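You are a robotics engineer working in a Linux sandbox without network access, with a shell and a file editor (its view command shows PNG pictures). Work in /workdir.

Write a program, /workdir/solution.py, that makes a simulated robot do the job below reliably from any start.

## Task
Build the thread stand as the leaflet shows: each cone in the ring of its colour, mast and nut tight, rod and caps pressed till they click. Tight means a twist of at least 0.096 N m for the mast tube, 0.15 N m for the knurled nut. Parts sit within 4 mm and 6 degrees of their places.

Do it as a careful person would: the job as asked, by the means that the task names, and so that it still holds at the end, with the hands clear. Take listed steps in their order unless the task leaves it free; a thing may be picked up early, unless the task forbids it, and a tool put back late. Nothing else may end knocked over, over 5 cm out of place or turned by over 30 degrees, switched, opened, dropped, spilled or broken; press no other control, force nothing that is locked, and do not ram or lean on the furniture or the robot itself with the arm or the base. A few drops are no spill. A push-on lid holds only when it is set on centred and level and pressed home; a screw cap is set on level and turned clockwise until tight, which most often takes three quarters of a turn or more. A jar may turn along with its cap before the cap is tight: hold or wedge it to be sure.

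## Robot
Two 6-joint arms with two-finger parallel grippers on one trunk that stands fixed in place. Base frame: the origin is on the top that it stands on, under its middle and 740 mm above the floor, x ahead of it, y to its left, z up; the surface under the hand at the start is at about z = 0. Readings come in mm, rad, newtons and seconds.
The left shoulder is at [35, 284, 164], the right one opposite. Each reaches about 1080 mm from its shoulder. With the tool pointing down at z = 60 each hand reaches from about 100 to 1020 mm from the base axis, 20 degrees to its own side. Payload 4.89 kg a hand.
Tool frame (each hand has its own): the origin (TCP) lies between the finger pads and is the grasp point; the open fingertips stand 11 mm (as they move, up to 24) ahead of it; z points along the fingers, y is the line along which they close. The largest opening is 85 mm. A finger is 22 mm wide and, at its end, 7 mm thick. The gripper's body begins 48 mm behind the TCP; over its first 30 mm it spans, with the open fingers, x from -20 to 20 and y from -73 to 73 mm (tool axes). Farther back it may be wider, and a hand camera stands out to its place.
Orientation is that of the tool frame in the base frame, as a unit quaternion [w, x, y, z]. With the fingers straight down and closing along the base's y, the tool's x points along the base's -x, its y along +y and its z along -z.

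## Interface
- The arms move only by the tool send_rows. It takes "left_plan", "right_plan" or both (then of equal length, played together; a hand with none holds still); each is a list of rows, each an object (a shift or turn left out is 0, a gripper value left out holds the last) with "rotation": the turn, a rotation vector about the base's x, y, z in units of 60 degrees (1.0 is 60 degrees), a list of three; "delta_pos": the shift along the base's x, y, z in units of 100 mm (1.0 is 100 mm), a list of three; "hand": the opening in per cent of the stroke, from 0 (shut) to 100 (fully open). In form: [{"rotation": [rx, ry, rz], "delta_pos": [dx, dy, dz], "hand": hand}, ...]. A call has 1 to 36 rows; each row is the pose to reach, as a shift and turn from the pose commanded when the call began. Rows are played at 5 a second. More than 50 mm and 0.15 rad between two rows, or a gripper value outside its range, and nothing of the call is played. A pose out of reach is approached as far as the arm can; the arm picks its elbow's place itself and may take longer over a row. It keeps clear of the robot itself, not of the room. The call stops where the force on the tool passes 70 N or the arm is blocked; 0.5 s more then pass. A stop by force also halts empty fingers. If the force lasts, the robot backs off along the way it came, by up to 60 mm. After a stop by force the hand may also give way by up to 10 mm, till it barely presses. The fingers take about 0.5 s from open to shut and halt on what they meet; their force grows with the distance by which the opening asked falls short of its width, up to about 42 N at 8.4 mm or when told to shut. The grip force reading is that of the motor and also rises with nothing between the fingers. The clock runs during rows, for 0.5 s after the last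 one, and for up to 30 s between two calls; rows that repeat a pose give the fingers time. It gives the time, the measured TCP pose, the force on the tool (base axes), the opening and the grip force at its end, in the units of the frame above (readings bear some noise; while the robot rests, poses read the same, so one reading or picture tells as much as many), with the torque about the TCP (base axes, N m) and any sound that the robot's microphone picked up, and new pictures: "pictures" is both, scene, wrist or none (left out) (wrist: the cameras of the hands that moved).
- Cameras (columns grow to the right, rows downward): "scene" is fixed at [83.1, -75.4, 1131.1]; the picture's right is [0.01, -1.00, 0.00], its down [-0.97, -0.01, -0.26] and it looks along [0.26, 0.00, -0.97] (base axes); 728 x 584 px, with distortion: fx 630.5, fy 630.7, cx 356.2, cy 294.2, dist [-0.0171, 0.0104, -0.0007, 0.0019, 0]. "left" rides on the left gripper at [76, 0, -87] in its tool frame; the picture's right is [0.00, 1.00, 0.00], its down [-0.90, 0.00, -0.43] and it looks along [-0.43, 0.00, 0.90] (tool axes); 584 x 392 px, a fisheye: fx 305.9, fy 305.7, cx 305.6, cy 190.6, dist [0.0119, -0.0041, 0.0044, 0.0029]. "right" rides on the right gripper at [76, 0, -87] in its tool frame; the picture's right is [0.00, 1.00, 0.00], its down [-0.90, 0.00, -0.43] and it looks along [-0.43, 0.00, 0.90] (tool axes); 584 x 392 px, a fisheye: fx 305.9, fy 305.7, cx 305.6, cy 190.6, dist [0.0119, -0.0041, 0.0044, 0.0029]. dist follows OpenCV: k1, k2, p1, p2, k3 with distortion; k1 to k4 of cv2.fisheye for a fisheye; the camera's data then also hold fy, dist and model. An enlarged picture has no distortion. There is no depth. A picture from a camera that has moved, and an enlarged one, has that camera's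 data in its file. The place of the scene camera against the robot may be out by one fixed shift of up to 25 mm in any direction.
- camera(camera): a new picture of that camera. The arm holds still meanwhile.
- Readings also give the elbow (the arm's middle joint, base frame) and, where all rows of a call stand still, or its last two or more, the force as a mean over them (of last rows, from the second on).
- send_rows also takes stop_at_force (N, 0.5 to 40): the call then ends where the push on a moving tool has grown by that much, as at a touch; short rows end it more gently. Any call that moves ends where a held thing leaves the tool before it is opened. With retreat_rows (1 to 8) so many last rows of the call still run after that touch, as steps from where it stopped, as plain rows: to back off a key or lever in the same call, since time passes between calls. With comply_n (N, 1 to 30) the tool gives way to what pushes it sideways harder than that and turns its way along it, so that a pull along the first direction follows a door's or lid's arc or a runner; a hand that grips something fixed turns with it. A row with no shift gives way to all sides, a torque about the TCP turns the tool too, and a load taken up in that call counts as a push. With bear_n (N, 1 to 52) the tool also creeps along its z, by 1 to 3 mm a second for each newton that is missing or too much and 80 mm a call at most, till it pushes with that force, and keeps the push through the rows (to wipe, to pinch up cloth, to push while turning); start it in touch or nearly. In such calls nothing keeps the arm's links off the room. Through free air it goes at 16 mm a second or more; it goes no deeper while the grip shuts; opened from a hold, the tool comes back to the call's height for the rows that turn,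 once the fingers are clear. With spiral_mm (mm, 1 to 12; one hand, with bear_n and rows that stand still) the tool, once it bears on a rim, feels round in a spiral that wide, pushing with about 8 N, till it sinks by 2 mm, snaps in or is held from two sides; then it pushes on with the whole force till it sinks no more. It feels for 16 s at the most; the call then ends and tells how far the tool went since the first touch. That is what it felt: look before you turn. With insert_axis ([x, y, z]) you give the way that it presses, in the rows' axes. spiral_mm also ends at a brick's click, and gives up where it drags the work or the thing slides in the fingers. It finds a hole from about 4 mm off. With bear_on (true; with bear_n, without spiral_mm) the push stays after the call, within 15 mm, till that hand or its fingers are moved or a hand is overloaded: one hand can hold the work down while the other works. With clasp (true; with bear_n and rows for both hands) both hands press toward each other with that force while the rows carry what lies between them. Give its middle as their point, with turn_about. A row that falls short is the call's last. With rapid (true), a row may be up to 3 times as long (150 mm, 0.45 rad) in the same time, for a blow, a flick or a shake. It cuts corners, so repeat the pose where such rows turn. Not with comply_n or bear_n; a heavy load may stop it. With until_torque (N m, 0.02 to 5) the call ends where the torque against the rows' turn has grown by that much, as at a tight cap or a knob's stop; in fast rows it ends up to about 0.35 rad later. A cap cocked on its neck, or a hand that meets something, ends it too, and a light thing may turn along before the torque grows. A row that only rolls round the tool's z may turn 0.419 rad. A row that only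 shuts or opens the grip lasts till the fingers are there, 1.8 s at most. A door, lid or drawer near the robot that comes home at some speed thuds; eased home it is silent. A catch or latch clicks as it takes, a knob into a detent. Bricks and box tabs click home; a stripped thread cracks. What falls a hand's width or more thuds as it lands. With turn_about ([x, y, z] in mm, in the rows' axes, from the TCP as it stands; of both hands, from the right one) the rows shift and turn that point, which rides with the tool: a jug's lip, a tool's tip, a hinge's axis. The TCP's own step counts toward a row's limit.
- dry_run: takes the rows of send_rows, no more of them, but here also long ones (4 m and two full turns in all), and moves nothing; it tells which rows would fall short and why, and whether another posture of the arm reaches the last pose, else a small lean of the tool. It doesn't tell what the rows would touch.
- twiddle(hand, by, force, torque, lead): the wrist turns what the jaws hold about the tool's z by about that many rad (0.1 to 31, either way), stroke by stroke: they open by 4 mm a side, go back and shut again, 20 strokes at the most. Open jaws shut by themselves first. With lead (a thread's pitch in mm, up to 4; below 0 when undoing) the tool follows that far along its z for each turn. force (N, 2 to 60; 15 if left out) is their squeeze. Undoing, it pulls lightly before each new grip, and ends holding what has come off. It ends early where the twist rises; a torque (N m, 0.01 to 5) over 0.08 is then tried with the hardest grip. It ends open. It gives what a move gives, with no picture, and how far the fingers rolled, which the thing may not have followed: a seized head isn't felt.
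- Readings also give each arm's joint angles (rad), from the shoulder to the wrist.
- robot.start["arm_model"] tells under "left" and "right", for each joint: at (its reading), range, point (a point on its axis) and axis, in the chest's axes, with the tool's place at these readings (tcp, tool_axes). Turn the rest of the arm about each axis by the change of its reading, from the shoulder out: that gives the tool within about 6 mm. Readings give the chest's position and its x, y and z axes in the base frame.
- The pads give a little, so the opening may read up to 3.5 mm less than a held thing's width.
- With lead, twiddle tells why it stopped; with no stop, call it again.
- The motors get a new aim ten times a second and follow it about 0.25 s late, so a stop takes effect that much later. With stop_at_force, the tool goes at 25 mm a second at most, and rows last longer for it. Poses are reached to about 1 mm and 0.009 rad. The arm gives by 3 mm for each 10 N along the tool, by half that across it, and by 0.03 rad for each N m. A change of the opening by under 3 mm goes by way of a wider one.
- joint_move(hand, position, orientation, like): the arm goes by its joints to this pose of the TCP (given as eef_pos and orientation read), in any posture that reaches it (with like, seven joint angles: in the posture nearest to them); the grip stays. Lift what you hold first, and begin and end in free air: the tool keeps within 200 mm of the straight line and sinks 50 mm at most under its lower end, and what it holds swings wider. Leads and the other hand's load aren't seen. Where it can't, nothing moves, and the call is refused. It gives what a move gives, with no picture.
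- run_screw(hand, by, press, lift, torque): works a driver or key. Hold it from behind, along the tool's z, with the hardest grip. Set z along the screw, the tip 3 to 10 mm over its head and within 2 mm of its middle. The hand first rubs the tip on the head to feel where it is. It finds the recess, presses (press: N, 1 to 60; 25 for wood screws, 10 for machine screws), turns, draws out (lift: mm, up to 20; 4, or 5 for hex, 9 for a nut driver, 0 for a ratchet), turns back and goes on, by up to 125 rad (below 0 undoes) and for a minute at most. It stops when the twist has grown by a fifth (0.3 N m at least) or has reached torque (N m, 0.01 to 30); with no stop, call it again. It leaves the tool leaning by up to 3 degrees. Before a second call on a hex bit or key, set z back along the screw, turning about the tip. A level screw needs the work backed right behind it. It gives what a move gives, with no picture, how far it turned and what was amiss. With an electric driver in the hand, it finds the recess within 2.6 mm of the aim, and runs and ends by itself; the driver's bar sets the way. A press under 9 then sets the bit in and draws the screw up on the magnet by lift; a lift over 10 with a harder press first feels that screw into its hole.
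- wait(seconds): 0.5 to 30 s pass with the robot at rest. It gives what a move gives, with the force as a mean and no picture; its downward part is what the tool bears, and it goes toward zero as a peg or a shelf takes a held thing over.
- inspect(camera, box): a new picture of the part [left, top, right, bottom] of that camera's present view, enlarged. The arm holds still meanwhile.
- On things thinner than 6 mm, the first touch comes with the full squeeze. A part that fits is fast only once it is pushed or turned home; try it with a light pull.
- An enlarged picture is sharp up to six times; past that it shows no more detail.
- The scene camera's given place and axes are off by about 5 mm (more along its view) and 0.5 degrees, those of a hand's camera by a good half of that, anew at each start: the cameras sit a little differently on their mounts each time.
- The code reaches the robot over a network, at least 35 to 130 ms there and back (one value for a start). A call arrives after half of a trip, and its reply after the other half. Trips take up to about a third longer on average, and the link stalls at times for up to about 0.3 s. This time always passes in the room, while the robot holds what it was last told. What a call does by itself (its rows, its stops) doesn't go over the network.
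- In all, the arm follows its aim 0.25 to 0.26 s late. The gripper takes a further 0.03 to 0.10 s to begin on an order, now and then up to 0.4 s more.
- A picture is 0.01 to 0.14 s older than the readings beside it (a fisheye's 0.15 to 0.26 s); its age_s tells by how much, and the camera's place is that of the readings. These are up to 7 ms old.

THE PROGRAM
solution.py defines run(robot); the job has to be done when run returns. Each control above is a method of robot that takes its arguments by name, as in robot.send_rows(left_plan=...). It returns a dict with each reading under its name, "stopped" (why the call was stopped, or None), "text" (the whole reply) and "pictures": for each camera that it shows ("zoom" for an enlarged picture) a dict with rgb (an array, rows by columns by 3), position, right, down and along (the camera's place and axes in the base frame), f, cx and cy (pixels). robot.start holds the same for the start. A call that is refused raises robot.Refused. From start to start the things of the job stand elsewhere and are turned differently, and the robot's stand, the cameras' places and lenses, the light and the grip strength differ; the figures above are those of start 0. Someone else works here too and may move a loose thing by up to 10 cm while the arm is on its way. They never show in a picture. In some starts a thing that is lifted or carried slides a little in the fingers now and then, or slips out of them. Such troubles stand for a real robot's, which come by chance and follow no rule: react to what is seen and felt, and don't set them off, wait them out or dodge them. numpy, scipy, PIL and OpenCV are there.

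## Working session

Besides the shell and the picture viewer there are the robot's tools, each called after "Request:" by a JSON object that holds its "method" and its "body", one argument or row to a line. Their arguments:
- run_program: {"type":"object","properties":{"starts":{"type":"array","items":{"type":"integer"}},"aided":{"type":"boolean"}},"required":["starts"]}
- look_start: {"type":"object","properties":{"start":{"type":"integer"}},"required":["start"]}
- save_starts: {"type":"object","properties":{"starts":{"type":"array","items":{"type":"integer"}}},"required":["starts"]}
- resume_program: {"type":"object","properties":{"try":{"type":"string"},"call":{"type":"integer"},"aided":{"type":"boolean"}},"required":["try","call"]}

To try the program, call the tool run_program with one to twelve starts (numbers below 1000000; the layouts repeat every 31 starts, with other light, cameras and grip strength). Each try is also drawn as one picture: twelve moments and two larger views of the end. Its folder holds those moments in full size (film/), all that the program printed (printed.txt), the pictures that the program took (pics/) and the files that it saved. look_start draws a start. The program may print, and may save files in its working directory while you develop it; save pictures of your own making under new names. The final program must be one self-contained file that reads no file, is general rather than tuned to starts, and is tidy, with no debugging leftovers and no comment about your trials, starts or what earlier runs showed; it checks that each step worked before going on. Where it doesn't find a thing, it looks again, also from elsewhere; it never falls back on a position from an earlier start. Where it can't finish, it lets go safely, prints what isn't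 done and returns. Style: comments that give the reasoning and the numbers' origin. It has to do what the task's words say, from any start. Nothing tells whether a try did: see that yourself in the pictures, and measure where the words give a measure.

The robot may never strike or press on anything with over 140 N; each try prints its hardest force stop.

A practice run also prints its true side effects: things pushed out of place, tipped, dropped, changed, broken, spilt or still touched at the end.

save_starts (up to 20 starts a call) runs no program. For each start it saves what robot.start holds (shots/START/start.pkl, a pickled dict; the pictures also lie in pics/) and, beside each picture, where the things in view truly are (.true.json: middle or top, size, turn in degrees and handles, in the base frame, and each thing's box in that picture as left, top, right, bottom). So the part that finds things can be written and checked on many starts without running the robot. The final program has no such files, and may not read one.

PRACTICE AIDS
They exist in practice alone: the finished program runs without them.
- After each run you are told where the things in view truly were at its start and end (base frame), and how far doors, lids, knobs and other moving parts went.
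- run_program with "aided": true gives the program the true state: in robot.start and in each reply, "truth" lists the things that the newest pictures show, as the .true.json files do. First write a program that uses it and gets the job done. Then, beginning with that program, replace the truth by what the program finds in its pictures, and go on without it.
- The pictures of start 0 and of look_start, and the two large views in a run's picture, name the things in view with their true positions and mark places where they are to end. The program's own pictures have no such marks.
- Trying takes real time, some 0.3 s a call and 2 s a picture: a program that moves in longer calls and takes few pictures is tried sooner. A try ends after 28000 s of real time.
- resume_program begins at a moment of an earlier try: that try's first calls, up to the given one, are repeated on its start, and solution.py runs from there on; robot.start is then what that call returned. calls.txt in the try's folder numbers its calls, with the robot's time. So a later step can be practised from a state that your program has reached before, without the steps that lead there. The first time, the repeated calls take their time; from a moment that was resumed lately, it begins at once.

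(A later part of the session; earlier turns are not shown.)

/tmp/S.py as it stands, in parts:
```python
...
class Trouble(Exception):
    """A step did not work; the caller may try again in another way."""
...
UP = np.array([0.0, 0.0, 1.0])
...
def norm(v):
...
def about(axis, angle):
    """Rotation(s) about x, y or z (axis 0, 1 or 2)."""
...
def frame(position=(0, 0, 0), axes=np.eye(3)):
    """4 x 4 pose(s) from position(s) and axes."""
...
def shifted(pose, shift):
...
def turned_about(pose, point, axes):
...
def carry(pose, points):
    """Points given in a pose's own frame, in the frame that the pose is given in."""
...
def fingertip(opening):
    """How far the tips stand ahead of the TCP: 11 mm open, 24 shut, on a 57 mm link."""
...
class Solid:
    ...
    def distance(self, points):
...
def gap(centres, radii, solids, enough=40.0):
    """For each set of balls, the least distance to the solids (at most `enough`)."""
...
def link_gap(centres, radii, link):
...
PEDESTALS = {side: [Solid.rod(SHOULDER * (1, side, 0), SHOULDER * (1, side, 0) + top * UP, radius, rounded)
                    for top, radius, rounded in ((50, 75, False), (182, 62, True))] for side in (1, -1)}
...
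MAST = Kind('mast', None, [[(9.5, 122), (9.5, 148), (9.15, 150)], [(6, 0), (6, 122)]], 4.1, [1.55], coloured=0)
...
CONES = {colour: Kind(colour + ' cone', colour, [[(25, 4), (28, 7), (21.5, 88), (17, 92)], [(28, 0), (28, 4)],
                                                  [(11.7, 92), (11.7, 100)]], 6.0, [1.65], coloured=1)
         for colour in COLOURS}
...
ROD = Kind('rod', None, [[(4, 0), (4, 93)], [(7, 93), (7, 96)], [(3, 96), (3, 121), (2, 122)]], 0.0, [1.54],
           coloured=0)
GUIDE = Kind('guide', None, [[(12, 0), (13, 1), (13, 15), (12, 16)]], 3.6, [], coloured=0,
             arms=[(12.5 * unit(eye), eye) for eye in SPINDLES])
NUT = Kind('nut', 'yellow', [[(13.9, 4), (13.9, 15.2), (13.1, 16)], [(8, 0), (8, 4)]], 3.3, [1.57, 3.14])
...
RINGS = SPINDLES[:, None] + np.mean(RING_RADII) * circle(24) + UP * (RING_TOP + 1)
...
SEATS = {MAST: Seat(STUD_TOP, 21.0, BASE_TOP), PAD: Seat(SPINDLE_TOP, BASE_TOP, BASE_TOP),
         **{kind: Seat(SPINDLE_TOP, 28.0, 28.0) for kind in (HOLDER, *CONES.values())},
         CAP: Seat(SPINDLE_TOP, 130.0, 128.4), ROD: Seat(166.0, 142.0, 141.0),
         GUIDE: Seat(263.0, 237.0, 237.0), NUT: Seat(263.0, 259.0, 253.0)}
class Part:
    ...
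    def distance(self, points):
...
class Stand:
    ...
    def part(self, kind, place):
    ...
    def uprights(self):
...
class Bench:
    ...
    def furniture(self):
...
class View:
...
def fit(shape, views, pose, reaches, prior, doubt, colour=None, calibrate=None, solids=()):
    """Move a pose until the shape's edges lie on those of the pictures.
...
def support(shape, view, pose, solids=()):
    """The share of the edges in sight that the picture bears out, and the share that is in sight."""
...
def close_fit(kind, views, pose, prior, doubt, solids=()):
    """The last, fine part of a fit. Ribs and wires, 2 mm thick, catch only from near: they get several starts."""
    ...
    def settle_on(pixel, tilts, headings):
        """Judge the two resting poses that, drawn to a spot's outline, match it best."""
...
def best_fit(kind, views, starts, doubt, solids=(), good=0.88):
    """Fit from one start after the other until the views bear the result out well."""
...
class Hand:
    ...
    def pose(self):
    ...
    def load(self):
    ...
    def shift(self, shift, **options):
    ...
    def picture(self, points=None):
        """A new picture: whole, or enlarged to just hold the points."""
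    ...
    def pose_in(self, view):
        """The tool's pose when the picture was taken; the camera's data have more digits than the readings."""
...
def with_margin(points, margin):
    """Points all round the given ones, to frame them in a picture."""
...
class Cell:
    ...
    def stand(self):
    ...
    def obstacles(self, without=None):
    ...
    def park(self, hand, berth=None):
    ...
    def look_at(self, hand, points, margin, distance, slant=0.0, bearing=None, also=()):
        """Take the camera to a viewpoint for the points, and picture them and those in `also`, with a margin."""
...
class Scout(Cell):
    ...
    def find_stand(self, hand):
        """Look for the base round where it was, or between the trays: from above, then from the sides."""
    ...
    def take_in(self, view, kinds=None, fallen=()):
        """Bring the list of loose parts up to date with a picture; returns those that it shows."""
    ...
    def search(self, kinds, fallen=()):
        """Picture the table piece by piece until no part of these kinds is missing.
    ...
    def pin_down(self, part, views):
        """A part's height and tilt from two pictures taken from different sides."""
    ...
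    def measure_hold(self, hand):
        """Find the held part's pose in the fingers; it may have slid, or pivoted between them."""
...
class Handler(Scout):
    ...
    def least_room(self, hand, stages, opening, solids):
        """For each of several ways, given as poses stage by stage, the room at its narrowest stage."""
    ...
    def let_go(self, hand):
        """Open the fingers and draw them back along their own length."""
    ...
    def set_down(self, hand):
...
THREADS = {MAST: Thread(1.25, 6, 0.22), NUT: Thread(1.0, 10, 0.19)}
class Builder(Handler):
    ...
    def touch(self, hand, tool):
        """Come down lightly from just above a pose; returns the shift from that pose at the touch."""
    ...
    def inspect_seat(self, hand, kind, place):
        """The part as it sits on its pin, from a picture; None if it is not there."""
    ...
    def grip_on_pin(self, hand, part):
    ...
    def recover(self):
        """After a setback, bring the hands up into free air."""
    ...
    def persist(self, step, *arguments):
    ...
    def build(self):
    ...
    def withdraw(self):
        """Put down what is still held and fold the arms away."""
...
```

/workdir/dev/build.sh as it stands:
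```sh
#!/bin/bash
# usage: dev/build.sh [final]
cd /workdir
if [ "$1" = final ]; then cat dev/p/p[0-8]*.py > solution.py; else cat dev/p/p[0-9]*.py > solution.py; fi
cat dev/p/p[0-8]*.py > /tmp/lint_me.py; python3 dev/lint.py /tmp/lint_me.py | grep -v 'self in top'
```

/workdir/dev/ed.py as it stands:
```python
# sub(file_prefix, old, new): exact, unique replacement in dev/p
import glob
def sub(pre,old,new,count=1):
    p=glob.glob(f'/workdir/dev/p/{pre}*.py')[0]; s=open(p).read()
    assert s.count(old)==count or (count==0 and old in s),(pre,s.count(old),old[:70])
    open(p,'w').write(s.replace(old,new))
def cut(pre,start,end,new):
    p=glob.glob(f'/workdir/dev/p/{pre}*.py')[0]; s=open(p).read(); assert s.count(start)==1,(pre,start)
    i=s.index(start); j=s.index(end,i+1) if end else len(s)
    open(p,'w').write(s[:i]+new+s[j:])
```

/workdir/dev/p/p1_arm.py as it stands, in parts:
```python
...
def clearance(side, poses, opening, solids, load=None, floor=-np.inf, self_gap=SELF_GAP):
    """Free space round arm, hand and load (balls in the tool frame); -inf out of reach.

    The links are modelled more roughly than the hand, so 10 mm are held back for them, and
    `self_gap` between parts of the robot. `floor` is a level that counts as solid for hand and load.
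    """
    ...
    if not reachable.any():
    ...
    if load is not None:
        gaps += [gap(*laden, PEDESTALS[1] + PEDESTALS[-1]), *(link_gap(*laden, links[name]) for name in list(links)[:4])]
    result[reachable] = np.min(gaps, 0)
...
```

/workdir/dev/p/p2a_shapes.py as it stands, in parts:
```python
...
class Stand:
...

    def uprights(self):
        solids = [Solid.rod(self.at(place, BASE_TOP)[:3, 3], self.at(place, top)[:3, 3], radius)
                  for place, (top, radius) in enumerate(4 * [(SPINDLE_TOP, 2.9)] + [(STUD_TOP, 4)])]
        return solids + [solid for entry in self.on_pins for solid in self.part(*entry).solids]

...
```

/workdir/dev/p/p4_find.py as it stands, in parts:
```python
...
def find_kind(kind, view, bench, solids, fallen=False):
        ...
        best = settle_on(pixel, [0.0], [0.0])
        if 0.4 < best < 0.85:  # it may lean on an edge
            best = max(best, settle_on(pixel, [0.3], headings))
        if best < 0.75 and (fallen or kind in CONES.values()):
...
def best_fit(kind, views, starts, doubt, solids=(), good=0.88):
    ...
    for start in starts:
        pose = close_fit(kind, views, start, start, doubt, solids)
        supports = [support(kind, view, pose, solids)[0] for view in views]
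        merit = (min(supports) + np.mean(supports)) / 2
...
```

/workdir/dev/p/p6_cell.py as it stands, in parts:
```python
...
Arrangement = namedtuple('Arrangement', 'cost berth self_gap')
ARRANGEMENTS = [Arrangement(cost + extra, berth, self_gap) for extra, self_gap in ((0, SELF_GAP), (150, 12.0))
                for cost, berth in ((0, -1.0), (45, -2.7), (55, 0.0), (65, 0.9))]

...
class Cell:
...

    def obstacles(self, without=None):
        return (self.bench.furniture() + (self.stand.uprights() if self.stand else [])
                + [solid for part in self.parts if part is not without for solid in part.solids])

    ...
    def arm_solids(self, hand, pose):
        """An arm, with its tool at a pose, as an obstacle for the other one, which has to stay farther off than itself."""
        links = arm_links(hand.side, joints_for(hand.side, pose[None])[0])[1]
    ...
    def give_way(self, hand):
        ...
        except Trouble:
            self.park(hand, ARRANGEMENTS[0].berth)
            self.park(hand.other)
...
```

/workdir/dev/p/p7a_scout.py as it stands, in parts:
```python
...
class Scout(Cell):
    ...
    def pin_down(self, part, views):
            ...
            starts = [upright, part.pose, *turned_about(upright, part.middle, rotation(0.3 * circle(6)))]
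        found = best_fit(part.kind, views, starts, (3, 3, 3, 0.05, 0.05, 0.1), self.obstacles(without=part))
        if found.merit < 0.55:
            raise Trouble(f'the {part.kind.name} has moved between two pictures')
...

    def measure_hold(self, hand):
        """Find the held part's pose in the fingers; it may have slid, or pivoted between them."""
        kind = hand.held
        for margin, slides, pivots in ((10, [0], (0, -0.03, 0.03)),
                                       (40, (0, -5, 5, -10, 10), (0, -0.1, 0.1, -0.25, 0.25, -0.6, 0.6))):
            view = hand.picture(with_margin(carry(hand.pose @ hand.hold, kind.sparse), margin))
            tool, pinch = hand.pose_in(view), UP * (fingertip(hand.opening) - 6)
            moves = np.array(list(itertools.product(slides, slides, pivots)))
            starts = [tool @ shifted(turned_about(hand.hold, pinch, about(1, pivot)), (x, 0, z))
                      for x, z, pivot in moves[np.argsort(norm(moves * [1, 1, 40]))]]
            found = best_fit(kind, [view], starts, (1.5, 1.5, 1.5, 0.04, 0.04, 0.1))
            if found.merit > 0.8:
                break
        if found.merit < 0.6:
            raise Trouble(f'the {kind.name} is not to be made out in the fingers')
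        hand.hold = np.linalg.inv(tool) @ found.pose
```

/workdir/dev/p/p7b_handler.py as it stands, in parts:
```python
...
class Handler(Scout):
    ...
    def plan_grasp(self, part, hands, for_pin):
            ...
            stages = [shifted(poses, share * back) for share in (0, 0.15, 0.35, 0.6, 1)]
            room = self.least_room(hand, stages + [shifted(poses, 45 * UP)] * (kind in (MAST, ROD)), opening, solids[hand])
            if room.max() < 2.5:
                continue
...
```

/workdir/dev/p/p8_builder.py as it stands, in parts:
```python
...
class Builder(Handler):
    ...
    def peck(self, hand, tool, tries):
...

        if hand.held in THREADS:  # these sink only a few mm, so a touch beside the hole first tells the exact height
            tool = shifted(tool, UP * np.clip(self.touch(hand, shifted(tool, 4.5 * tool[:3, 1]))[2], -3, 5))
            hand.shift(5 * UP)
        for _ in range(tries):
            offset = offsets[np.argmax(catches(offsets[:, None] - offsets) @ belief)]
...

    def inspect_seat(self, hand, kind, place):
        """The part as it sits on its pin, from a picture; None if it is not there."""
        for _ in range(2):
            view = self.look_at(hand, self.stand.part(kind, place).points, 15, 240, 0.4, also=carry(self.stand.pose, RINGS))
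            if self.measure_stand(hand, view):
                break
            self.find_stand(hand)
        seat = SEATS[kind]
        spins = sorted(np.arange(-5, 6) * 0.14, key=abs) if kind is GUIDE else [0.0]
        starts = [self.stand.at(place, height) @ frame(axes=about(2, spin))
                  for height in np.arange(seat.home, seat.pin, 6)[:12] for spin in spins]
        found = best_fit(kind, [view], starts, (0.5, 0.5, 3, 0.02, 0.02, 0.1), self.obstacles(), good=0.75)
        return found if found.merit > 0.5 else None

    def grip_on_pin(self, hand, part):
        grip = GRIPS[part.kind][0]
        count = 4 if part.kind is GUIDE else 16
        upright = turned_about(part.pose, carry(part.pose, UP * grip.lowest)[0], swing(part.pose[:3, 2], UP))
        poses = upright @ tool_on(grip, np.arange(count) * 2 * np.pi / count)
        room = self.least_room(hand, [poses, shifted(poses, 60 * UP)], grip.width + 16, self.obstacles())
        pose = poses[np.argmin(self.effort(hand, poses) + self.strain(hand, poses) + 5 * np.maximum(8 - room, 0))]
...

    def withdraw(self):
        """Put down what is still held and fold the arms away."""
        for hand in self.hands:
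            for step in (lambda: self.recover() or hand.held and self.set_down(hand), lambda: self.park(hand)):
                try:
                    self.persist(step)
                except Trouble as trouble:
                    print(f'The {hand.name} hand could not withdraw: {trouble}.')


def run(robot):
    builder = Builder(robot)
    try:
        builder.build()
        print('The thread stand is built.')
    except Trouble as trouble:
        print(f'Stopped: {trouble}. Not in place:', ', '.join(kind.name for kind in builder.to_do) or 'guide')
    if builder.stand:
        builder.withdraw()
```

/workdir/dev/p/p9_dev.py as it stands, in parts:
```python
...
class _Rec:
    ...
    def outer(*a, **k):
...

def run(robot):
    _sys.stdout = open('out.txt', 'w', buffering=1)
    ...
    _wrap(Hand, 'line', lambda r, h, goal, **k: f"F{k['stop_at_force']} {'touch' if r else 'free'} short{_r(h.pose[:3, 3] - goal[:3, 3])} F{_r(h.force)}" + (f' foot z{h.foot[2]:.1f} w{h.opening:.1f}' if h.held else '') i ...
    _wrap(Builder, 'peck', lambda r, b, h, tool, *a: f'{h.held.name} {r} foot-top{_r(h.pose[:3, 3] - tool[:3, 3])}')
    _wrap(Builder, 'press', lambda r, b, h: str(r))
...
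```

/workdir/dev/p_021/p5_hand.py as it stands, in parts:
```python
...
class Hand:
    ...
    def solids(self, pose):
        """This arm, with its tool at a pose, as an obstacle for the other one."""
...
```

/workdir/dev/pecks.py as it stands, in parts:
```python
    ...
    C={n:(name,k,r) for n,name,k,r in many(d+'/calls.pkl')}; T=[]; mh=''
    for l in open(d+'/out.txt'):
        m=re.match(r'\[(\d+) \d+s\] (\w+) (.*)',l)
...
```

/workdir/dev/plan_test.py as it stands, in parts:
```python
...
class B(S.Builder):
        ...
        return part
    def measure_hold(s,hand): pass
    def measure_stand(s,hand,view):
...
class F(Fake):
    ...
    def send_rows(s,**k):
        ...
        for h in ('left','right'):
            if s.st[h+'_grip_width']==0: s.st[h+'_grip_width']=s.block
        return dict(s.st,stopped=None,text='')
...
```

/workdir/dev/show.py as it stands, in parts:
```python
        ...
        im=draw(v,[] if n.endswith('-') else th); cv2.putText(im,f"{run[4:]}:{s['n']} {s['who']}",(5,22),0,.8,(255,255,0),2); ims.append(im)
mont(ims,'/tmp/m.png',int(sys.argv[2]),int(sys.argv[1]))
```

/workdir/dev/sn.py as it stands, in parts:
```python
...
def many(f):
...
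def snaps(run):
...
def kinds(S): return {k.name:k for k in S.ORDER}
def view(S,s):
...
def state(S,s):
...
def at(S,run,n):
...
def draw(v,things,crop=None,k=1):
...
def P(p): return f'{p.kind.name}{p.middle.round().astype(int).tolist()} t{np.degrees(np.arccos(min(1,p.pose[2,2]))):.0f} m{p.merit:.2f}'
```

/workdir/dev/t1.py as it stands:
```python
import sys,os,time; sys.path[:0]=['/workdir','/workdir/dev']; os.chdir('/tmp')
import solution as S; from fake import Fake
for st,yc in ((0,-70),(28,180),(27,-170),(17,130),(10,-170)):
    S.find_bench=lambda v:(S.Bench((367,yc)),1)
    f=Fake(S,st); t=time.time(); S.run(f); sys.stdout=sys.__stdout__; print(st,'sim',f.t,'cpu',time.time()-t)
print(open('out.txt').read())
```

```bash
cd /workdir/dev; export OMP_NUM_THREADS=1 OPENBLAS_NUM_THREADS=1; pgrep -af plan_test; cut -c1-260 /tmp/pt1.txt; grep -c "def arranged" p/p6_cell.py
sed -i "s/r'foot z(\[\\\\d.\]+)'/r'foot z([-\\\\d.]+)'/" /tmp/t1.py; python3 /tmp/t1.py
```

```text
4 left 20 sim 191 cpu 13 setback: the fingers shut to 40 mm, not on the teal cone; setback: the fingers shut to 40 mm, not on the teal cone; setback: the fingers shut to 40 mm, not on the teal cone; setback: the fingers shut to 40 mm, not on the teal cone; set
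7 left 20 sim 181 cpu 8 setback: the fingers shut to 11 mm, not on the mast; setback: the fingers shut to 11 mm, not on the mast; setback: the fingers shut to 11 mm, not on the mast; setback: the fingers shut to 11 mm, not on the mast; setback: the fingers shu
24 left 20 sim 180 cpu 8 setback: the fingers shut to 11 mm, not on the mast; setback: the fingers shut to 11 mm, not on the mast; setback: the fingers shut to 11 mm, not on the mast; setback: the fingers shut to 11 mm, not on the mast; setback: the fingers sh
27 left 20 sim 190 cpu 9 setback: the fingers shut to 11 mm, not on the mast; setback: the fingers shut to 11 mm, not on the mast; setback: the fingers shut to 11 mm, not on the mast; setback: the fingers shut to 11 mm, not on the mast; setback: the fingers sh
28 left 20 sim 181 cpu 19 setback: the fingers shut to 11 mm, not on the mast; setback: the fingers shut to 11 mm, not on the mast; setback: the fingers shut to 11 mm, not on the mast; setback: the fingers shut to 11 mm, not on the mast; setback: the fingers s
8 left 20 sim 204 cpu 12 setback: the fingers shut to 40 mm, not on the teal cone; setback: the fingers shut to 40 mm, not on the teal cone; setback: the fingers shut to 40 mm, not on the teal cone; setback: the fingers shut to 40 mm, not on the teal cone; set
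5 left 20 sim 203 cpu 50 setback: the fingers shut to 40 mm, not on the yellow cone; setback: the fingers shut to 40 mm, not on the yellow cone; setback: the fingers shut to 40 mm, not on the yellow cone; setback: the fingers shut to 40 mm, not on the yellow c
0 left 20 sim 178 cpu 10 setback: the fingers shut to 11 mm, not on the mast; setback: the fingers shut to 11 mm, not on the mast; setback: the fingers shut to 11 mm, not on the mast; setback: the fingers shut to 11 mm, not on the mast; setback: the fingers sh
10 left 20 sim 180 cpu 9 setback: the fingers shut to 11 mm, not on the mast; setback: the fingers shut to 11 mm, not on the mast; setback: the fingers shut to 11 mm, not on the mast; setback: the fingers shut to 11 mm, not on the mast; setback: the fingers sh
18 left 20 sim 197 cpu 12 setback: the fingers shut to 40 mm, not on the teal cone; setback: the fingers shut to 40 mm, not on the teal cone; setback: the fingers shut to 40 mm, not on the teal cone; setback: the fingers shut to 40 mm, not on the teal cone; se
12 left 20 sim 207 cpu 14 setback: the fingers shut to 40 mm, not on the teal cone; setback: the fingers shut to 40 mm, not on the teal cone; setback: the fingers shut to 40 mm, not on the teal cone; setback: the fingers shut to 40 mm, not on the teal cone; se
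29 left 20 sim 191 cpu 13 setback: the fingers shut to 40 mm, not on the red cone; setback: the fingers shut to 40 mm, not on the red cone; setback: the fingers shut to 40 mm, not on the red cone; setback: the fingers shut to 40 mm, not on the red cone; setbac
1
35 897 new [ 0.2 -0.8 29.2] 0.93 old  m0.96 foot[-0.8, -0.7, 27.9] d[-0 ['264.1', '260.1', '260.1']
38 1025 new [ 0.3 -0.6 28.4] 0.97 old  m0.96 foot[-1.0, -0.6, 27.8] d[-0 ['264.9', '260.8', '260.6']
39 1137 new [ 1.3  0.5 28. ] 0.95 old  m0.93 foot[0.1, 0.4, 27.0] d[-0.4 ['264.9', '261.0', '261.0']
41 1017 new [ 0.3 -0.7 29.2] 0.85 old  m0.85 foot[-0.5, -0.6, 28.0] d[0. ['262.4', '253.7', '252.7', '287.2', '-0.7']
41 1033 new [-0.1 -0.8 29.7] 0.85 old  m0.84 foot[-0.7, -0.7, 28.1] d[-0 ['-0.7']
41 1061 new [-2.5 -0.8 28.5] 0.85 old  m0.83 foot[-0.6, -0.9, 25.2] d[0. ['265.7', '265.4', '258.1', '257.0']
41 1066 new [ 0.  -0.9 26.7] 0.69 old  m0.82 foot[-0.1, -1.0, 24.6] d[0. ['265.7', '265.4', '258.1', '257.0', '255.5']
41 1098 new [ 1.  -0.7 30.1] 0.79 old  m0.81 foot[1.5, -0.8, 27.6] d[1.5 ['264.5', '263.2', '257.8', '255.3', '285.7', '2.3']
41 1104 new [ 2.4 -0.7 29.3] 0.83 old  m0.83 foot[1.6, -0.8, 27.7] d[0.2 ['264.5', '263.2', '257.8', '255.3', '285.7', '2.3']
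41 1123 new [ 2.6 -0.9 30. ] 0.82 old  m0.82 foot[1.8, -1.0, 28.2] d[0.2 ['2.3']
41 1148 new [-1.2 -1.1 28.4] 0.76 old  m0.86 foot[-1.1, -0.9, 27.0] d[-1 ['263.6', '255.5', '254.1', '286.5']
41 1153 new [-0.1 -0.8 28.2] 0.58 old  m0.83 foot[-0.4, -0.8, 26.0] d[0. ['263.6', '255.5', '254.1', '286.5', '263.7', '263.6']
41 1172 new [ 0.3 -1.  27.8] 0.78 old  m0.83 foot[-0.1, -1.0, 25.7] d[0. ['263.7', '263.6', '255.8', '254.4', '284.8', '12.0']
41 1191 new [ 0.6 -1.1 28.2] 0.81 old  m0.85 foot[1.4, -1.5, 24.7] d[1.4 ['12.0']
41 1218 new [ 1.2 -0.7 29.5] 0.84 old  m0.87 foot[3.2, -0.6, 25.6] d[2.4 ['264.3', '264.5', '264.2', '264.3', '264.4']
41 1224 new [ 4.4 -1.4 26.6] 0.8 old  m0.86 foot[3.0, -0.8, 25.7] d[-0. ['264.3', '264.5', '264.2', '264.3', '264.4', '264.5', '264.4']
41 1254 new [ 4.6 -1.1 26.4] 0.76 old  m0.81 foot[3.1, -1.0, 25.5] d[0.0 ['264.5', '264.4', '264.4', '264.4', '257.1', '255.9']
41 1294 new [ 0.5 -0.6 29.2] 0.85 old  m0.81 foot[-0.3, -0.7, 27.8] d[-0 ['260.4', '252.8', '253.7', '286.9', '-1.1']
41 1308 new [ 0.2 -0.7 29.6] 0.81 old  m0.85 foot[-0.8, -0.6, 28.4] d[-0 ['-1.1']
43 941 new [ 0.2  1.1 27.6] 0.94 old  m0.92 foot[-0.3, 1.0, 26.1] d[-0. ['265.6', '265.3', '265.6', '261.5', '261.5']
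45 938 new [-0.1  0.2 29.6] 0.93 old  m0.91 foot[-0.9, -0.0, 28.2] d[-0 ['263.6', '259.7', '259.7']
49 1249 new [-0.5  0.1 29. ] 0.97 old  m0.88 foot[-1.5, 0.1, 27.6] d[-0. ['265.1', '261.3', '261.3']
58 893 new [-8.7  0.9 31.2] 0.89 old  m0.91 foot[-7.9, 0.8, 29.4] d[0.7 ['3.1', '264.7']
58 921 new [ 0.8  0.3 28. ] 0.94 old  m0.96 foot[-0.3, 0.6, 26.8] d[-0. ['264.7', '261.0', '260.9']
```

```bash
cd /workdir/dev; export OMP_NUM_THREADS=1 OPENBLAS_NUM_THREADS=1
sed -i "s/if s.st\[h+'_grip_width'\]==0: s.st\[h+'_grip_width'\]=s.block/if s.st[h+'_grip_width']<s.block and h+'_plan' in k and len(k[h+'_plan'])==1: s.st[h+'_grip_width']=s.block/" plan_test.py; grep -n "s.block" plan_test.py | cut -c1-160
pkill -f plan_test.py; (setsid python3 plan_test.py 4 7 24 27 28 8 5 0 10 18 12 29 > /tmp/pt1.txt 2>&1 &)
cat > /tmp/t2.py <<'EOF'
import sys; sys.path.insert(0,'/workdir/dev')
from sn import *
S=build()
# cones on their pins: present fit against one with a colour pre-fit and more lateral freedom
R=[]
for run in sorted(glob.glob('/workdir/runs/021_start*')):
    for s in snaps(run):
        if s['who']!='inspect_seat' or 'cone' not in s['stand'][2][-1][0]: continue
        v=view(S,s); b,hand=state(S,s); kind,place=b.stand.on_pins[-1]
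        if not b.measure_stand(hand,v): continue
        st=b.stand.at(place,28); ob=b.obstacles()
        f0=S.best_fit(kind,[v],[st],(.5,.5,3,.02,.02,.1),ob)
        d=(2,2,3,.03,.03,.1)
        b.stand.on_pins.pop(); ob2=b.obstacles(); ob2=[o for o in ob2 if o.distance(S.carry(st,kind.middle))[0]>3 and o.distance(st[None,:3,3])[0]>5]
        p=S.fit(kind,[v],st,(7,4),st,d,kind.colour,solids=ob); p=S.close_fit(kind,[v],p,st,d,ob)
        q=S.fit(kind,[v],st,(7,4),st,d,kind.colour,solids=ob2); q=S.close_fit(kind,[v],q,st,d,ob2)
        mid=S.carry(st,kind.middle)[0]
        T=[t for t in (s['truth'] or []) if t['name']=='thread cone' and S.norm(np.array(t['centre'])-mid)<15]
        tr=np.array(T[0]['centre'])-mid if T else np.full(3,np.nan)
        R.append([f0.merit,S.support(kind,v,p,ob)[0],S.support(kind,v,q,ob2)[0],*(f0.middle-mid-tr),*(S.carry(p,kind.middle)[0]-mid-tr),*(S.carry(q,kind.middle)[0]-mid-tr),S.norm(tr[:2])])
R=np.array(R); np.set_printoptions(linewidth=200,suppress=True); print(len(R)); print(np.nanpercentile(R,[0,10,50,90,100],axis=0).round(2))
EOF
python3 /tmp/t2.py
```

```text
55:            if s.st[h+'_grip_width']<s.block and h+'_plan' in k and len(k[h+'_plan'])==1: s.st[h+'_grip_width']=s.block
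33
[[ 0.49  0.62  0.77 -1.12 -2.18 -1.3  -1.61 -1.84 -0.61 -0.85 -1.84 -0.45  0.17]
 [ 0.61  0.68  0.8  -0.93 -1.45 -0.86 -0.78 -1.18 -0.44 -0.59 -1.32 -0.38  0.32]
 [ 0.75  0.75  0.83 -0.16 -0.45  0.34  0.01 -0.41 -0.02  0.11 -0.42  0.08  1.09]
 [ 0.8   0.81  0.86  0.93  0.53  0.93  0.82  0.59  0.39  0.74  0.13  0.69  2.07]
 [ 0.83  0.83  0.87  1.76  1.21  2.62  1.32  1.17  1.16  1.23  0.79  1.29  2.79]]
```

```bash
cd /workdir/dev; export OMP_NUM_THREADS=1 OPENBLAS_NUM_THREADS=1; cat > /tmp/t3.py <<'EOF'
import sys,re; sys.path.insert(0,'/workdir/dev')
from sn import *
S=build(); D=[]
for run in sorted(glob.glob('/workdir/runs/021_start*')):
    txt=open(run+'/out.txt').read().split('\n')
    for s in snaps(run):
        h=s['hands'][s['hand']]
        if h['held'] in('mast','rod') and s['who']=='measure_hold':
            i=[k for k,l in enumerate(txt) if l.startswith(f"[{s['n']} ") and 'measure_hold' in l]
            if not i: continue
            nxt=[l for l in txt[i[0]+1:] if ' peck ' in l or 'measure_hold' in l][:1]
            if not nxt or 'peck' not in nxt[0]: continue
            j=txt.index(nxt[0]); n=sum('F4' in l for l in txt[i[0]:j])
            off=np.array(eval(nxt[0].split('foot-top')[1].split(']')[0]+']')); ok='True' in nxt[0]
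            foot=np.array(eval(txt[i[0]].split('foot')[1].split(']')[0]+']'))
            D.append((s,off,ok,foot,n))
pickle.dump(D,open('/tmp/feet.pkl','wb'))
ims=[]
for s,off,ok,foot,n in D:
    v=view(S,s); b,hand=state(S,s); tool=hand.pose_in(v); kind=hand.held; pinch=S.UP*(S.fingertip(hand.opening)-6)
    fs=[S.best_fit(kind,[v],[tool@S.turned_about(hand.hold,pinch,S.about(1,p))],(1.5,1.5,1.5,.04,.04,.1)) for p in (0,-.015,.015,-.03,.03)]
    want=foot[0]-off[:2]@tool[:2,0]
    print(s['run'][-2:],s['n'],kind.name,s['hand'][0],'pecks',n,ok,'was',foot[0],'want %.1f'%want,'dy %.1f'%(-off[:2]@tool[:2,1]),' '.join('%.1f/%.2f'%((np.linalg.inv(tool)@f.pose)[0,3],f.merit) for f in fs))
    if n>3 and len(ims)<10: ims.append(cv2.resize(draw(v,[(kind,fs[0].pose)],S.with_margin(fs[0].pose[None,:3,3],13),5),(270,270)))
while len(ims)%5: ims.append(ims[0]*0)
cv2.imwrite('/tmp/m.png',np.vstack([np.hstack(ims[i:i+5]) for i in range(0,len(ims),5)])[...,::-1])
EOF
python3 /tmp/t3.py; cut -c1-300 /tmp/pt1.txt
```

```text
35 132 mast r pecks 4 True was 1.5 want 3.7 dy 0.3 1.3/0.84 1.2/0.83 1.4/0.86 1.2/0.82 1.5/0.87
35 829 rod r pecks 1 True was 0.4 want 0.4 dy -0.3 0.4/0.81 0.3/0.81 0.5/0.81 -2.6/0.74 3.6/0.77
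36 184 mast r pecks 4 True was 5.5 want 3.6 dy -1.0 1.2/0.74 1.1/0.72 1.3/0.75 1.0/0.70 1.5/0.76
38 118 mast r pecks 5 False was 2.2 want 0.7 dy 0.7 2.2/0.84 2.1/0.83 2.2/0.83 2.0/0.83 2.4/0.83
38 146 mast r pecks 2 True was 2.4 want 3.2 dy 1.2 2.4/0.81 2.4/0.82 2.6/0.82 2.4/0.81 4.1/0.79
38 851 rod r pecks 4 False was 0.7 want 0.3 dy -0.4 0.7/0.82 0.4/0.81 0.9/0.83 -2.2/0.79 2.5/0.82
38 875 rod r pecks 10 False was 1.4 want 3.0 dy 1.5 1.4/0.85 -1.2/0.79 1.7/0.86 -1.4/0.78 1.8/0.87
38 925 rod r pecks 8 True was 4.9 want 6.6 dy -0.8 1.0/0.84 -0.1/0.81 4.8/0.91 -2.5/0.72 4.9/0.91
39 308 mast r pecks 2 True was 0.5 want 1.6 dy 0.8 0.5/0.93 0.4/0.92 0.5/0.94 0.3/0.88 0.6/0.95
39 1027 rod r pecks 4 False was 1.5 want 1.3 dy 0.3 1.5/0.91 -2.2/0.85 1.5/0.91 -2.4/0.85 1.6/0.92
39 1054 rod r pecks 4 True was 1.8 want 2.8 dy 0.5 1.8/0.85 -1.0/0.85 1.8/0.85 -1.3/0.84 4.1/0.78
41 115 mast r pecks 5 False was 2.6 want 3.5 dy -1.1 2.6/0.84 2.5/0.79 2.8/0.86 2.4/0.78 2.8/0.86
41 144 mast r pecks 6 True was 3.8 want 6.6 dy -0.1 3.6/0.86 3.5/0.82 3.7/0.89 3.5/0.81 3.8/0.88
41 902 rod r pecks 1 True was 0.1 want -0.2 dy -0.5 0.1/0.93 -0.1/0.89 0.1/0.88 -0.1/0.93 0.2/0.92
43 184 mast r pecks 2 True was -2.5 want -1.9 dy -0.3 -2.5/0.88 -2.5/0.88 -2.2/0.90 -2.3/0.91 -1.8/0.91
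43 861 rod r pecks 4 True was 0.2 want 0.8 dy -0.5 0.2/0.96 0.1/0.97 3.0/0.89 0.1/0.97 3.1/0.89
45 114 mast r pecks 5 False was 0.4 want -0.4 dy -0.7 0.4/0.91 0.3/0.90 0.5/0.92 0.3/0.90 0.6/0.93
45 142 mast r pecks 11 False was 3.5 want 5.2 dy 1.0 3.5/0.89 3.4/0.88 3.6/0.90 3.4/0.88 3.6/0.91
45 194 mast r pecks 2 True was 8.3 want 10.0 dy 0.8 8.1/0.87 8.0/0.85 8.2/0.88 8.0/0.83 8.3/0.89
45 841 rod r pecks 4 False was -0.9 want -0.6 dy 0.8 -0.9/0.86 -1.0/0.86 2.4/0.77 -1.0/0.85 2.5/0.77
45 866 rod r pecks 2 True was -0.7 want 0.1 dy 0.6 -0.7/0.84 -0.7/0.84 1.2/0.81 -4.5/0.79 1.2/0.81
49 187 mast r pecks 3 True was 1.0 want 2.6 dy -0.8 0.9/0.86 0.8/0.84 1.0/0.87 0.7/0.83 1.0/0.88
49 1180 rod r pecks 1 True was 3.5 want 3.4 dy 0.0 2.4/0.83 1.6/0.83 3.4/0.88 -2.1/0.81 3.5/0.88
55 117 mast r pecks 5 False was -1.2 want -0.6 dy -0.2 -1.2/0.85 -1.3/0.83 -1.0/0.86 -1.3/0.84 -1.0/0.84
55 144 mast r pecks 11 False was -1.3 want -2.9 dy -1.3 -1.3/0.77 -1.4/0.76 -1.1/0.78 -1.4/0.77 -1.3/0.83
55 198 mast r pecks 17 False was -1.0 want -2.9 dy -0.7 -1.0/0.86 -1.0/0.84 -1.0/0.86 -1.1/0.85 -0.9/0.87
55 275 mast r pecks 4 True was 1.1 want 1.1 dy -0.6 -0.4/0.85 -0.5/0.85 -0.3/0.84 -0.6/0.84 -0.3/0.86
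58 120 mast r pecks 4 True was -1.3 want 0.2 dy -0.5 -1.3/0.86 -1.3/0.85 -1.2/0.88 -1.3/0.87 3.8/0.84
58 823 rod r pecks 1 True was -2.5 want -3.3 dy -0.9 -2.5/0.90 -2.6/0.91 0.0/0.77 -2.6/0.91 2.4/0.78
59 266 mast r pecks 5 False was 0.2 want 1.8 dy -1.0 0.2/0.81 0.1/0.81 0.2/0.80 0.0/0.80 0.5/0.82
59 296 mast r pecks 2 True was 1.0 want 2.0 dy 0.5 2.6/0.70 2.5/0.69 2.8/0.70 2.3/0.67 2.9/0.71
62 109 mast r pecks 2 True was -1.4 want 0.9 dy 0.1 -1.4/0.87 -1.5/0.87 -1.4/0.89 -1.5/0.86 2.4/0.85
bash: line 169: setsid: command not found
```

View /tmp/m.png

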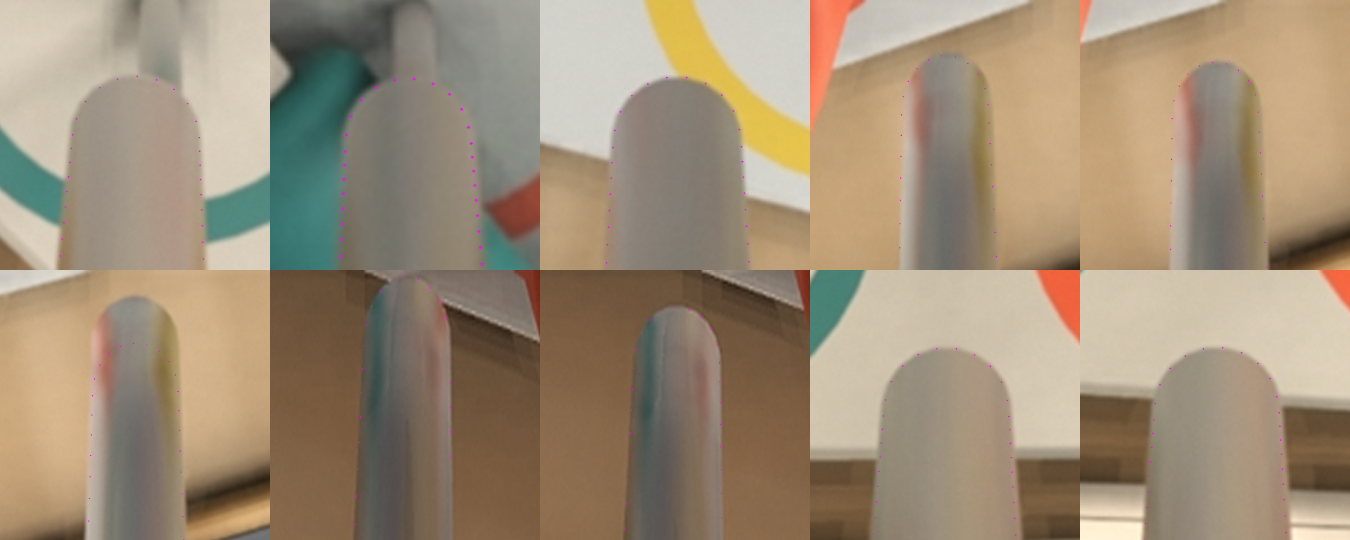

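```bash
cd /workdir/dev; export OMP_NUM_THREADS=1 OPENBLAS_NUM_THREADS=1; (nohup python3 plan_test.py 4 7 24 27 28 8 5 0 10 18 12 29 > /tmp/pt1.txt 2>&1 &) ; cat > /tmp/t4.py <<'EOF'
import sys,re; sys.path.insert(0,'/workdir/dev')
from sn import *
from scipy.spatial.transform import Rotation as Ro
S=build(); D=pickle.load(open('/tmp/feet.pkl','rb'))
for s,off,ok,foot,n in D:
    if not ok and s['run'][-2:] not in('55','45'): continue
    v=view(S,s); b,hand=state(S,s); kind=hand.held; h=s['hand']
    txt=open(s['run']+'/out.txt').read().split('\n'); i=[k for k,l in enumerate(txt) if l.startswith(f"[{s['n']} ") and 'measure_hold' in l][0]
    j=[k for k in range(i,len(txt)) if ' peck ' in txt[k]][0]
    ns=[int(l[1:].split()[0]) for l in txt[i:j] if 'F4' in l]
    C={c[0]:c for c in many(s['run']+'/calls.pkl')}
    top=b.stand.at(4,S.SEATS[kind].pin)[:3,3]
    for l in txt[i:j]:
        if 'fit_base' in l or 'measure_pin' in l: top=top+eval(re.search(r' d(\[.*?\])',l).group(1))
    o=[]
    for q in ns:
        r=C[q][3]; w,x,y,z=r[h+'_orientation']; A=Ro.from_quat([x,y,z,w]).as_matrix(); f=np.array(r[h+'_eef_pos'])+A@foot-top
        o.append('(%.1f %.1f|%.1f)'%(f[:2]@A[:2,0],f[:2]@A[:2,1],f[2]))
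    print(s['run'][-2:],kind.name,ok,' '.join(o[-9:]))
print(r[h+'_orientation'])
EOF
python3 /tmp/t4.py
```

```text
35 mast True (0.2 5.2|-1.2) (0.5 1.0|-1.0) (-0.1 -0.8|-1.2) (-2.5 -0.5|-10.0)
35 rod True (-0.1 0.1|-11.7)
36 mast True (-0.6 3.7|2.7) (0.1 1.1|2.5) (0.1 -0.0|2.1) (1.5 1.5|-6.2)
38 mast True (-0.4 3.8|-1.0) (-1.2 -1.9|-9.7)
38 rod True (-0.2 0.5|-0.7) (0.7 0.1|-0.7) (-0.1 0.7|-0.9) (-1.3 -0.1|-1.2) (0.8 1.7|-0.7) (-0.7 -1.1|-1.0) (1.5 -0.5|-0.9) (-2.3 -0.1|-12.0)
39 mast True (-0.5 5.3|-1.9) (-1.3 -0.8|-10.5)
39 rod True (0.2 0.5|-1.7) (0.8 -0.5|-1.5) (0.0 0.4|-1.6) (-1.2 -0.6|-10.9)
41 mast True (0.8 4.7|-3.8) (1.5 0.2|-3.7) (-0.1 -0.1|-3.9) (-0.7 0.7|-3.8) (-0.3 -1.1|-3.8) (-3.2 -0.1|-12.1)
41 rod True (-0.3 0.5|-12.9)
43 mast True (-0.8 4.6|-0.9) (-0.8 0.6|-9.8)
43 rod True (-0.4 -0.7|-1.1) (-0.1 -0.7|-1.2) (0.7 -0.1|-1.1) (-0.8 1.1|-12.0)
45 mast False (-0.2 5.4|-1.0) (0.1 1.1|-1.0) (-0.4 -0.6|-0.9) (-2.1 -0.8|-1.2) (-0.1 0.2|-1.0)
45 mast False (0.4 -0.9|-2.1) (0.3 0.5|-2.1) (-0.8 -2.1|-2.1) (0.9 -1.0|-2.1) (-1.5 -0.1|-2.0) (1.0 1.3|-2.3) (-1.2 2.1|-2.0) (1.5 -1.4|-1.9) (-1.7 -0.7|-2.3)
45 mast True (-0.8 4.9|-2.9) (-2.1 -1.1|-11.2)
45 rod False (0.3 0.2|-1.0) (-0.3 0.2|-1.1) (-0.9 1.8|-1.0) (-0.7 -0.6|-1.0)
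45 rod True (0.5 -0.5|-1.1) (-0.7 -0.3|-11.8)
49 mast True (0.1 2.9|-2.1) (-0.1 -1.1|-2.0) (-2.1 0.9|-10.8)
49 rod True (0.0 -0.1|-12.5)
55 mast False (1.0 3.7|-2.2) (0.9 -0.3|-2.1) (0.0 -0.1|-2.1) (0.2 -0.2|-2.2) (-0.4 0.6|-2.2)
55 mast False (0.6 0.6|-2.9) (-0.1 -0.6|-2.7) (0.5 0.2|-2.9) (-1.1 -0.8|-3.0) (2.4 -1.0|-3.0) (1.2 -3.1|-3.0) (-0.7 2.6|-2.9) (-0.3 -2.8|-3.0) (1.4 0.6|-2.9)
55 mast False (-0.8 -2.0|-3.5) (-0.8 0.8|-3.7) (0.5 2.6|-3.7) (0.2 -2.1|-3.6) (0.6 0.9|-3.6) (-1.3 0.3|-3.6) (1.6 -1.9|-3.5) (-0.4 -3.2|-3.7) (0.3 -0.2|-3.9)
55 mast True (0.4 4.5|1.6) (0.4 -0.7|1.7) (0.5 -0.9|1.5) (0.6 0.6|-7.3)
58 mast True (1.3 4.2|-1.8) (0.2 -0.4|-2.0) (0.5 0.7|-2.0) (-1.5 0.1|-10.5)
58 rod True (0.6 0.8|-11.3)
59 mast True (-0.1 4.4|-1.3) (-1.4 -0.8|-10.0)
62 mast True (0.3 5.0|-2.5) (-3.5 0.4|-10.9)
[0.005, -0.124, 0.992, 0.001]
```

```bash
cd /workdir/dev; export OMP_NUM_THREADS=1 OPENBLAS_NUM_THREADS=1; cat > /tmp/e2.py <<'EOF'
import sys; sys.path.insert(0,'/workdir/dev')
from ed import *
cut('p8','        if hand.held in THREADS:  # these sink','        for _ in range(tries):','''        if hand.held in (MAST, ROD, NUT):
            # A touch beside the hole first tells the exact height. The camera sees the part obliquely,
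            # so each mm that it has misjudged goes with 0.7 mm along the tool's x.
            error = np.clip(self.touch(hand, shifted(tool, 4.5 * tool[:3, 1]))[2], -4, 5)
            tool = shifted(tool, error * (UP + 0.7 * tool[:3, 0] * [1, 1, 0]))
            hand.shift(5 * UP)
''')
sub('p2a','''    def uprights(self):''','''    def uprights(self, without=None):''')
sub('p2a','for entry in self.on_pins for solid in self.part','for entry in self.on_pins if entry != without for solid in self.part')
sub('p6','''    def obstacles(self, without=None):
        return (self.bench.furniture() + (self.stand.uprights() if''','''    def obstacles(self, without=None):
        """All that stands on the table, less one loose part or one (kind, place) of the stand."""
        return (self.bench.furniture() + (self.stand.uprights(without) if''')
sub('p4','''        pose = close_fit(kind, views, start, start, doubt, solids)
''','''        # A cone's windings offer many false edges, so its coloured outline is sought first.
        pose = fit(kind, views, start, (7, 4) * (kind in CONES.values()), start, doubt, kind.colour, solids=solids)
        pose = close_fit(kind, views, pose, start, doubt, solids)
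''')
sub('p4','''        if 0.4 < best < 0.85:  # it may lean on an edge
            best = max(best, settle_on(pixel, [0.3], headings))''','''        if best < 0.85 and (fallen or best > 0.4):  # it may lean on an edge
            best = max(best, settle_on(pixel, [0.3, 0.55][:1 + fallen], headings))''')
cut('p7a','        found = best_fit(part.kind, views, starts','# ---' if False else '        if found.merit < 0.55:','''        doubt, solids = (3, 3, 3, 0.05, 0.05, 0.1), self.obstacles(without=part)
        found = best_fit(part.kind, views, starts, doubt, solids)
        if part.kind is NUT and found.pose[2, 2] > 0.85:  # on its head it shows all the same edges, and its boss too
            flipped = found.pose @ frame(20 * UP, about(0, np.pi))
            on_head = best_fit(NUT, views, [flipped], doubt, solids)
            found = on_head if on_head.merit > found.merit - 0.04 else found
''')
cut('p7a','    def measure_hold(self, hand):','','''    def measure_hold(self, hand):
        """Find the held part's pose in the fingers; it may have slid, or pivoted between them."""
        kind = hand.held

        def look(margin, slides, pivots):
            view = hand.picture(with_margin(carry(hand.pose @ hand.hold, kind.sparse), margin))
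            tool, pinch = hand.pose_in(view), UP * (fingertip(hand.opening) - 6)
            moves = np.array(list(itertools.product(slides, slides, np.unique(np.outer(pivots, (-1, 1))))))
            starts = [tool @ shifted(turned_about(hand.hold, pinch, about(1, pivot)), (x, 0, z))
                      for x, z, pivot in moves[np.argsort(norm(moves * [1, 1, 40]))]]
            found = best_fit(kind, [view], starts, (1.5, 1.5, 1.5, 0.04, 0.04, 0.1))
            if found.merit > 0.6:
                hand.hold = np.linalg.inv(tool) @ found.pose
            return found.merit

        if look(10, [0], (0, 0.03)) < 0.79:
            look(40, (0, -5, 5, -10, 10), (0, 0.1, 0.25, 0.5, 0.8, 1.1, 1.4))
            if look(10, [0], (0, 0.03)) < 0.6:
                raise Trouble(f'the {kind.name} is not to be made out in the fingers')


''')
cut('p8','    def inspect_seat(self','    def grip_on_pin(','''    def inspect_seat(self, hand, kind, place):
        """The part as it sits on its pin; None if pictures from three sides do not show it there."""
        seat, bearing = SEATS[kind], None
        play = 2.0 if kind in CONES.values() else 0.5
        spins = sorted(np.arange(-5, 6) * 0.14, key=abs) if kind is GUIDE else [0.0]
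        for _ in range(3):
            rings = carry(self.stand.pose, RINGS)
            view = self.look_at(hand, self.stand.part(kind, place).points, 15, 240, 0.4, bearing, rings)
            if not self.measure_stand(hand, view):
                self.find_stand(hand)
            starts = [self.stand.at(place, height) @ frame(axes=about(2, spin))
                      for height in np.arange(seat.home, seat.pin, 6) for spin in spins]
            found = best_fit(kind, [view], starts, (play, play, 3, 0.025, 0.025, 0.1),
                             self.obstacles(without=(kind, place)), good=0.75)
            if found.merit > 0.55:
                return found
            bearing = np.arctan2(view.axes[1, 2], view.axes[0, 2]) + 2.1
        return None

''')
cut('p8','    def withdraw(self):','def run(robot):','''    def withdraw(self):
        """Put down what is still held, at the last resort right where it is, and fold the arms away."""
        def unload(hand):
            self.recover()
            if hand.held and self.setbacks < 5:
                self.set_down(hand)
            elif hand.held:
                hand.shift(-hand.foot[2] * UP, step=5, stop_at_force=5)
                self.let_go(hand)

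        steps = [(unload, hand) for hand in self.hands] + [(self.park, hand, OUTWARD) for hand in self.hands]
        for step, hand, *rest in steps:
            try:
                self.persist(step, hand, *rest)
            except Trouble as trouble:
                print(f'The {hand.name} hand could not withdraw: {trouble}.')


''')
sub('p6','''ARRANGEMENTS = [Arr''','''OUTWARD = -1.0
ARRANGEMENTS = [Arr''')
sub('p6','((0, -1.0), (45','((0, OUTWARD), (45')
sub('p6','self.park(hand, ARRANGEMENTS[0].berth)','self.park(hand, OUTWARD)')
sub('p6','''as an obstacle for the other one, which has to stay farther off than itself."""''','''as an obstacle for the other one; the robot wants 40 % more gap here."""''')
sub('p1','''        gaps += [gap(*laden, PEDESTALS[1] + PEDESTALS[-1]), *(link_gap(*laden, links[name]) for name in list(links)[:4])]''',
'''        gaps += [gap(*laden, mount + PEDESTALS[side])] + [link_gap(*laden, links[name]) for name in list(links)[:4]]''')
sub('p7b','''            room = self.least_room(hand, stages + [shifted(poses, 45 * UP)] * (kind in (MAST, ROD)), opening, solids[hand])
''','''            lifted = [shifted(poses, 45 * UP)] if kind in (MAST, ROD) else []
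            room = self.least_room(hand, stages + lifted, opening, solids[hand])
''')
EOF
python3 /tmp/e2.py && ./build.sh; cut -c1-330 /tmp/pt1.txt
cat > /tmp/t5.py <<'EOF'
import sys,re; sys.path.insert(0,'/workdir/dev')
from sn import *
S=build(); K=kinds(S)
for run,n,k in (('021_49',644,'holder'),('021_43',126,'pad'),('021_43',135,'pad'),('021_43',143,'pad'),('021_59',217,'pad'),('021_59',226,'pad')):
    s,v,b,h=at(S,run,n); print(run,n,[P(p) for p in b.take_in(v,[K[k]],[K[k]])])
for run in sorted(glob.glob('/workdir/runs/021_start*')):
    ss=snaps(run)
    for a,s in zip(ss,ss[1:]):
        if s['who']=='take' and s['to_do'][0]=='nut':
            b,h=state(S,s); va=view(S,a); sh=b.take_in(va,[S.NUT],[S.NUT]); M=[]
            bf=S.best_fit; S.best_fit=lambda *a,**k:(M.append(bf(*a,**k)),M[-1])[1]
            try: r=b.pin_down(sh[0],[va,view(S,s)])
            except Exception as e: print(e)
            S.best_fit=bf; print(run[-2:],s['n'],[P(p) for p in sh+M])
EOF
python3 /tmp/t5.py
```

```text
long lines: []
4 left 0 sim 774 cpu 49 -> aside [277. 220.  57.]; holder r [ 139. -525.] 45; -> aside [457. 340.   7.]
7 left 0 sim 736 cpu 40 pad l [ 32. 284.] 45; base hidden 0.07 cap
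021_49 644 ['holder[223, -329, 25] t175 m0.56']
021_43 126 []
021_43 135 []
021_43 143 []
021_59 217 ['pad[111, 246, 6] t0 m0.58']
021_59 226 []
35 888 ['nut[238, 93, 17] t4 m0.89', 'nut[239, 93, 17] t1 m0.86', 'nut[239, 93, 17] t178 m0.74']
38 1015 ['nut[206, 119, 12] t4 m0.81', 'nut[206, 120, 17] t1 m0.93', 'nut[206, 119, 20] t180 m0.78']
39 1126 ['nut[409, 306, 19] t4 m0.90', 'nut[409, 306, 17] t1 m0.87', 'nut[409, 306, 18] t179 m0.77']
41 985 ['nut[211, 185, 17] t6 m0.82', 'nut[212, 186, 16] t1 m0.90', 'nut[211, 186, 19] t179 m0.77']
41 1006 ['nut[256, 248, 16] t4 m0.87', 'nut[256, 248, 16] t3 m0.79', 'nut[255, 248, 17] t179 m0.95']
41 1049 ['nut[240, -54, 8] t0 m0.86', 'nut[240, -54, 6] t1 m0.77', 'nut[240, -54, 9] t180 m0.94']
41 1136 ['nut[239, -54, 8] t0 m0.87', 'nut[239, -54, 6] t1 m0.77', 'nut[239, -54, 10] t179 m0.94']
41 1207 ['nut[238, 66, 18] t2 m0.89', 'nut[238, 66, 15] t0 m0.77', 'nut[238, 66, 17] t180 m0.95']
41 1324 ['nut[239, -54, 10] t5 m0.89', 'nut[239, -54, 6] t0 m0.78', 'nut[239, -54, 9] t180 m0.93']
43 932 ['nut[460, 252, 16] t0 m0.89', 'nut[460, 252, 17] t2 m0.85', 'nut[460, 252, 20] t179 m0.72']
45 928 ['nut[352, 478, 16] t1 m0.93', 'nut[352, 478, 16] t0 m0.93', 'nut[352, 478, 18] t179 m0.77']
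49 1239 ['nut[139, 55, 8] t1 m0.87', 'nut[139, 55, 9] t1 m0.89', 'nut[139, 55, 12] t178 m0.79']
58 885 ['nut[166, -306, 8] t0 m0.87', 'nut[166, -306, 9] t1 m0.88', 'nut[166, -306, 11] t178 m0.73']
58 912 ['nut[189, 9, 8] t0 m0.89', 'nut[189, 9, 8] t0 m0.88', 'nut[189, 9, 11] t179 m0.78']
```

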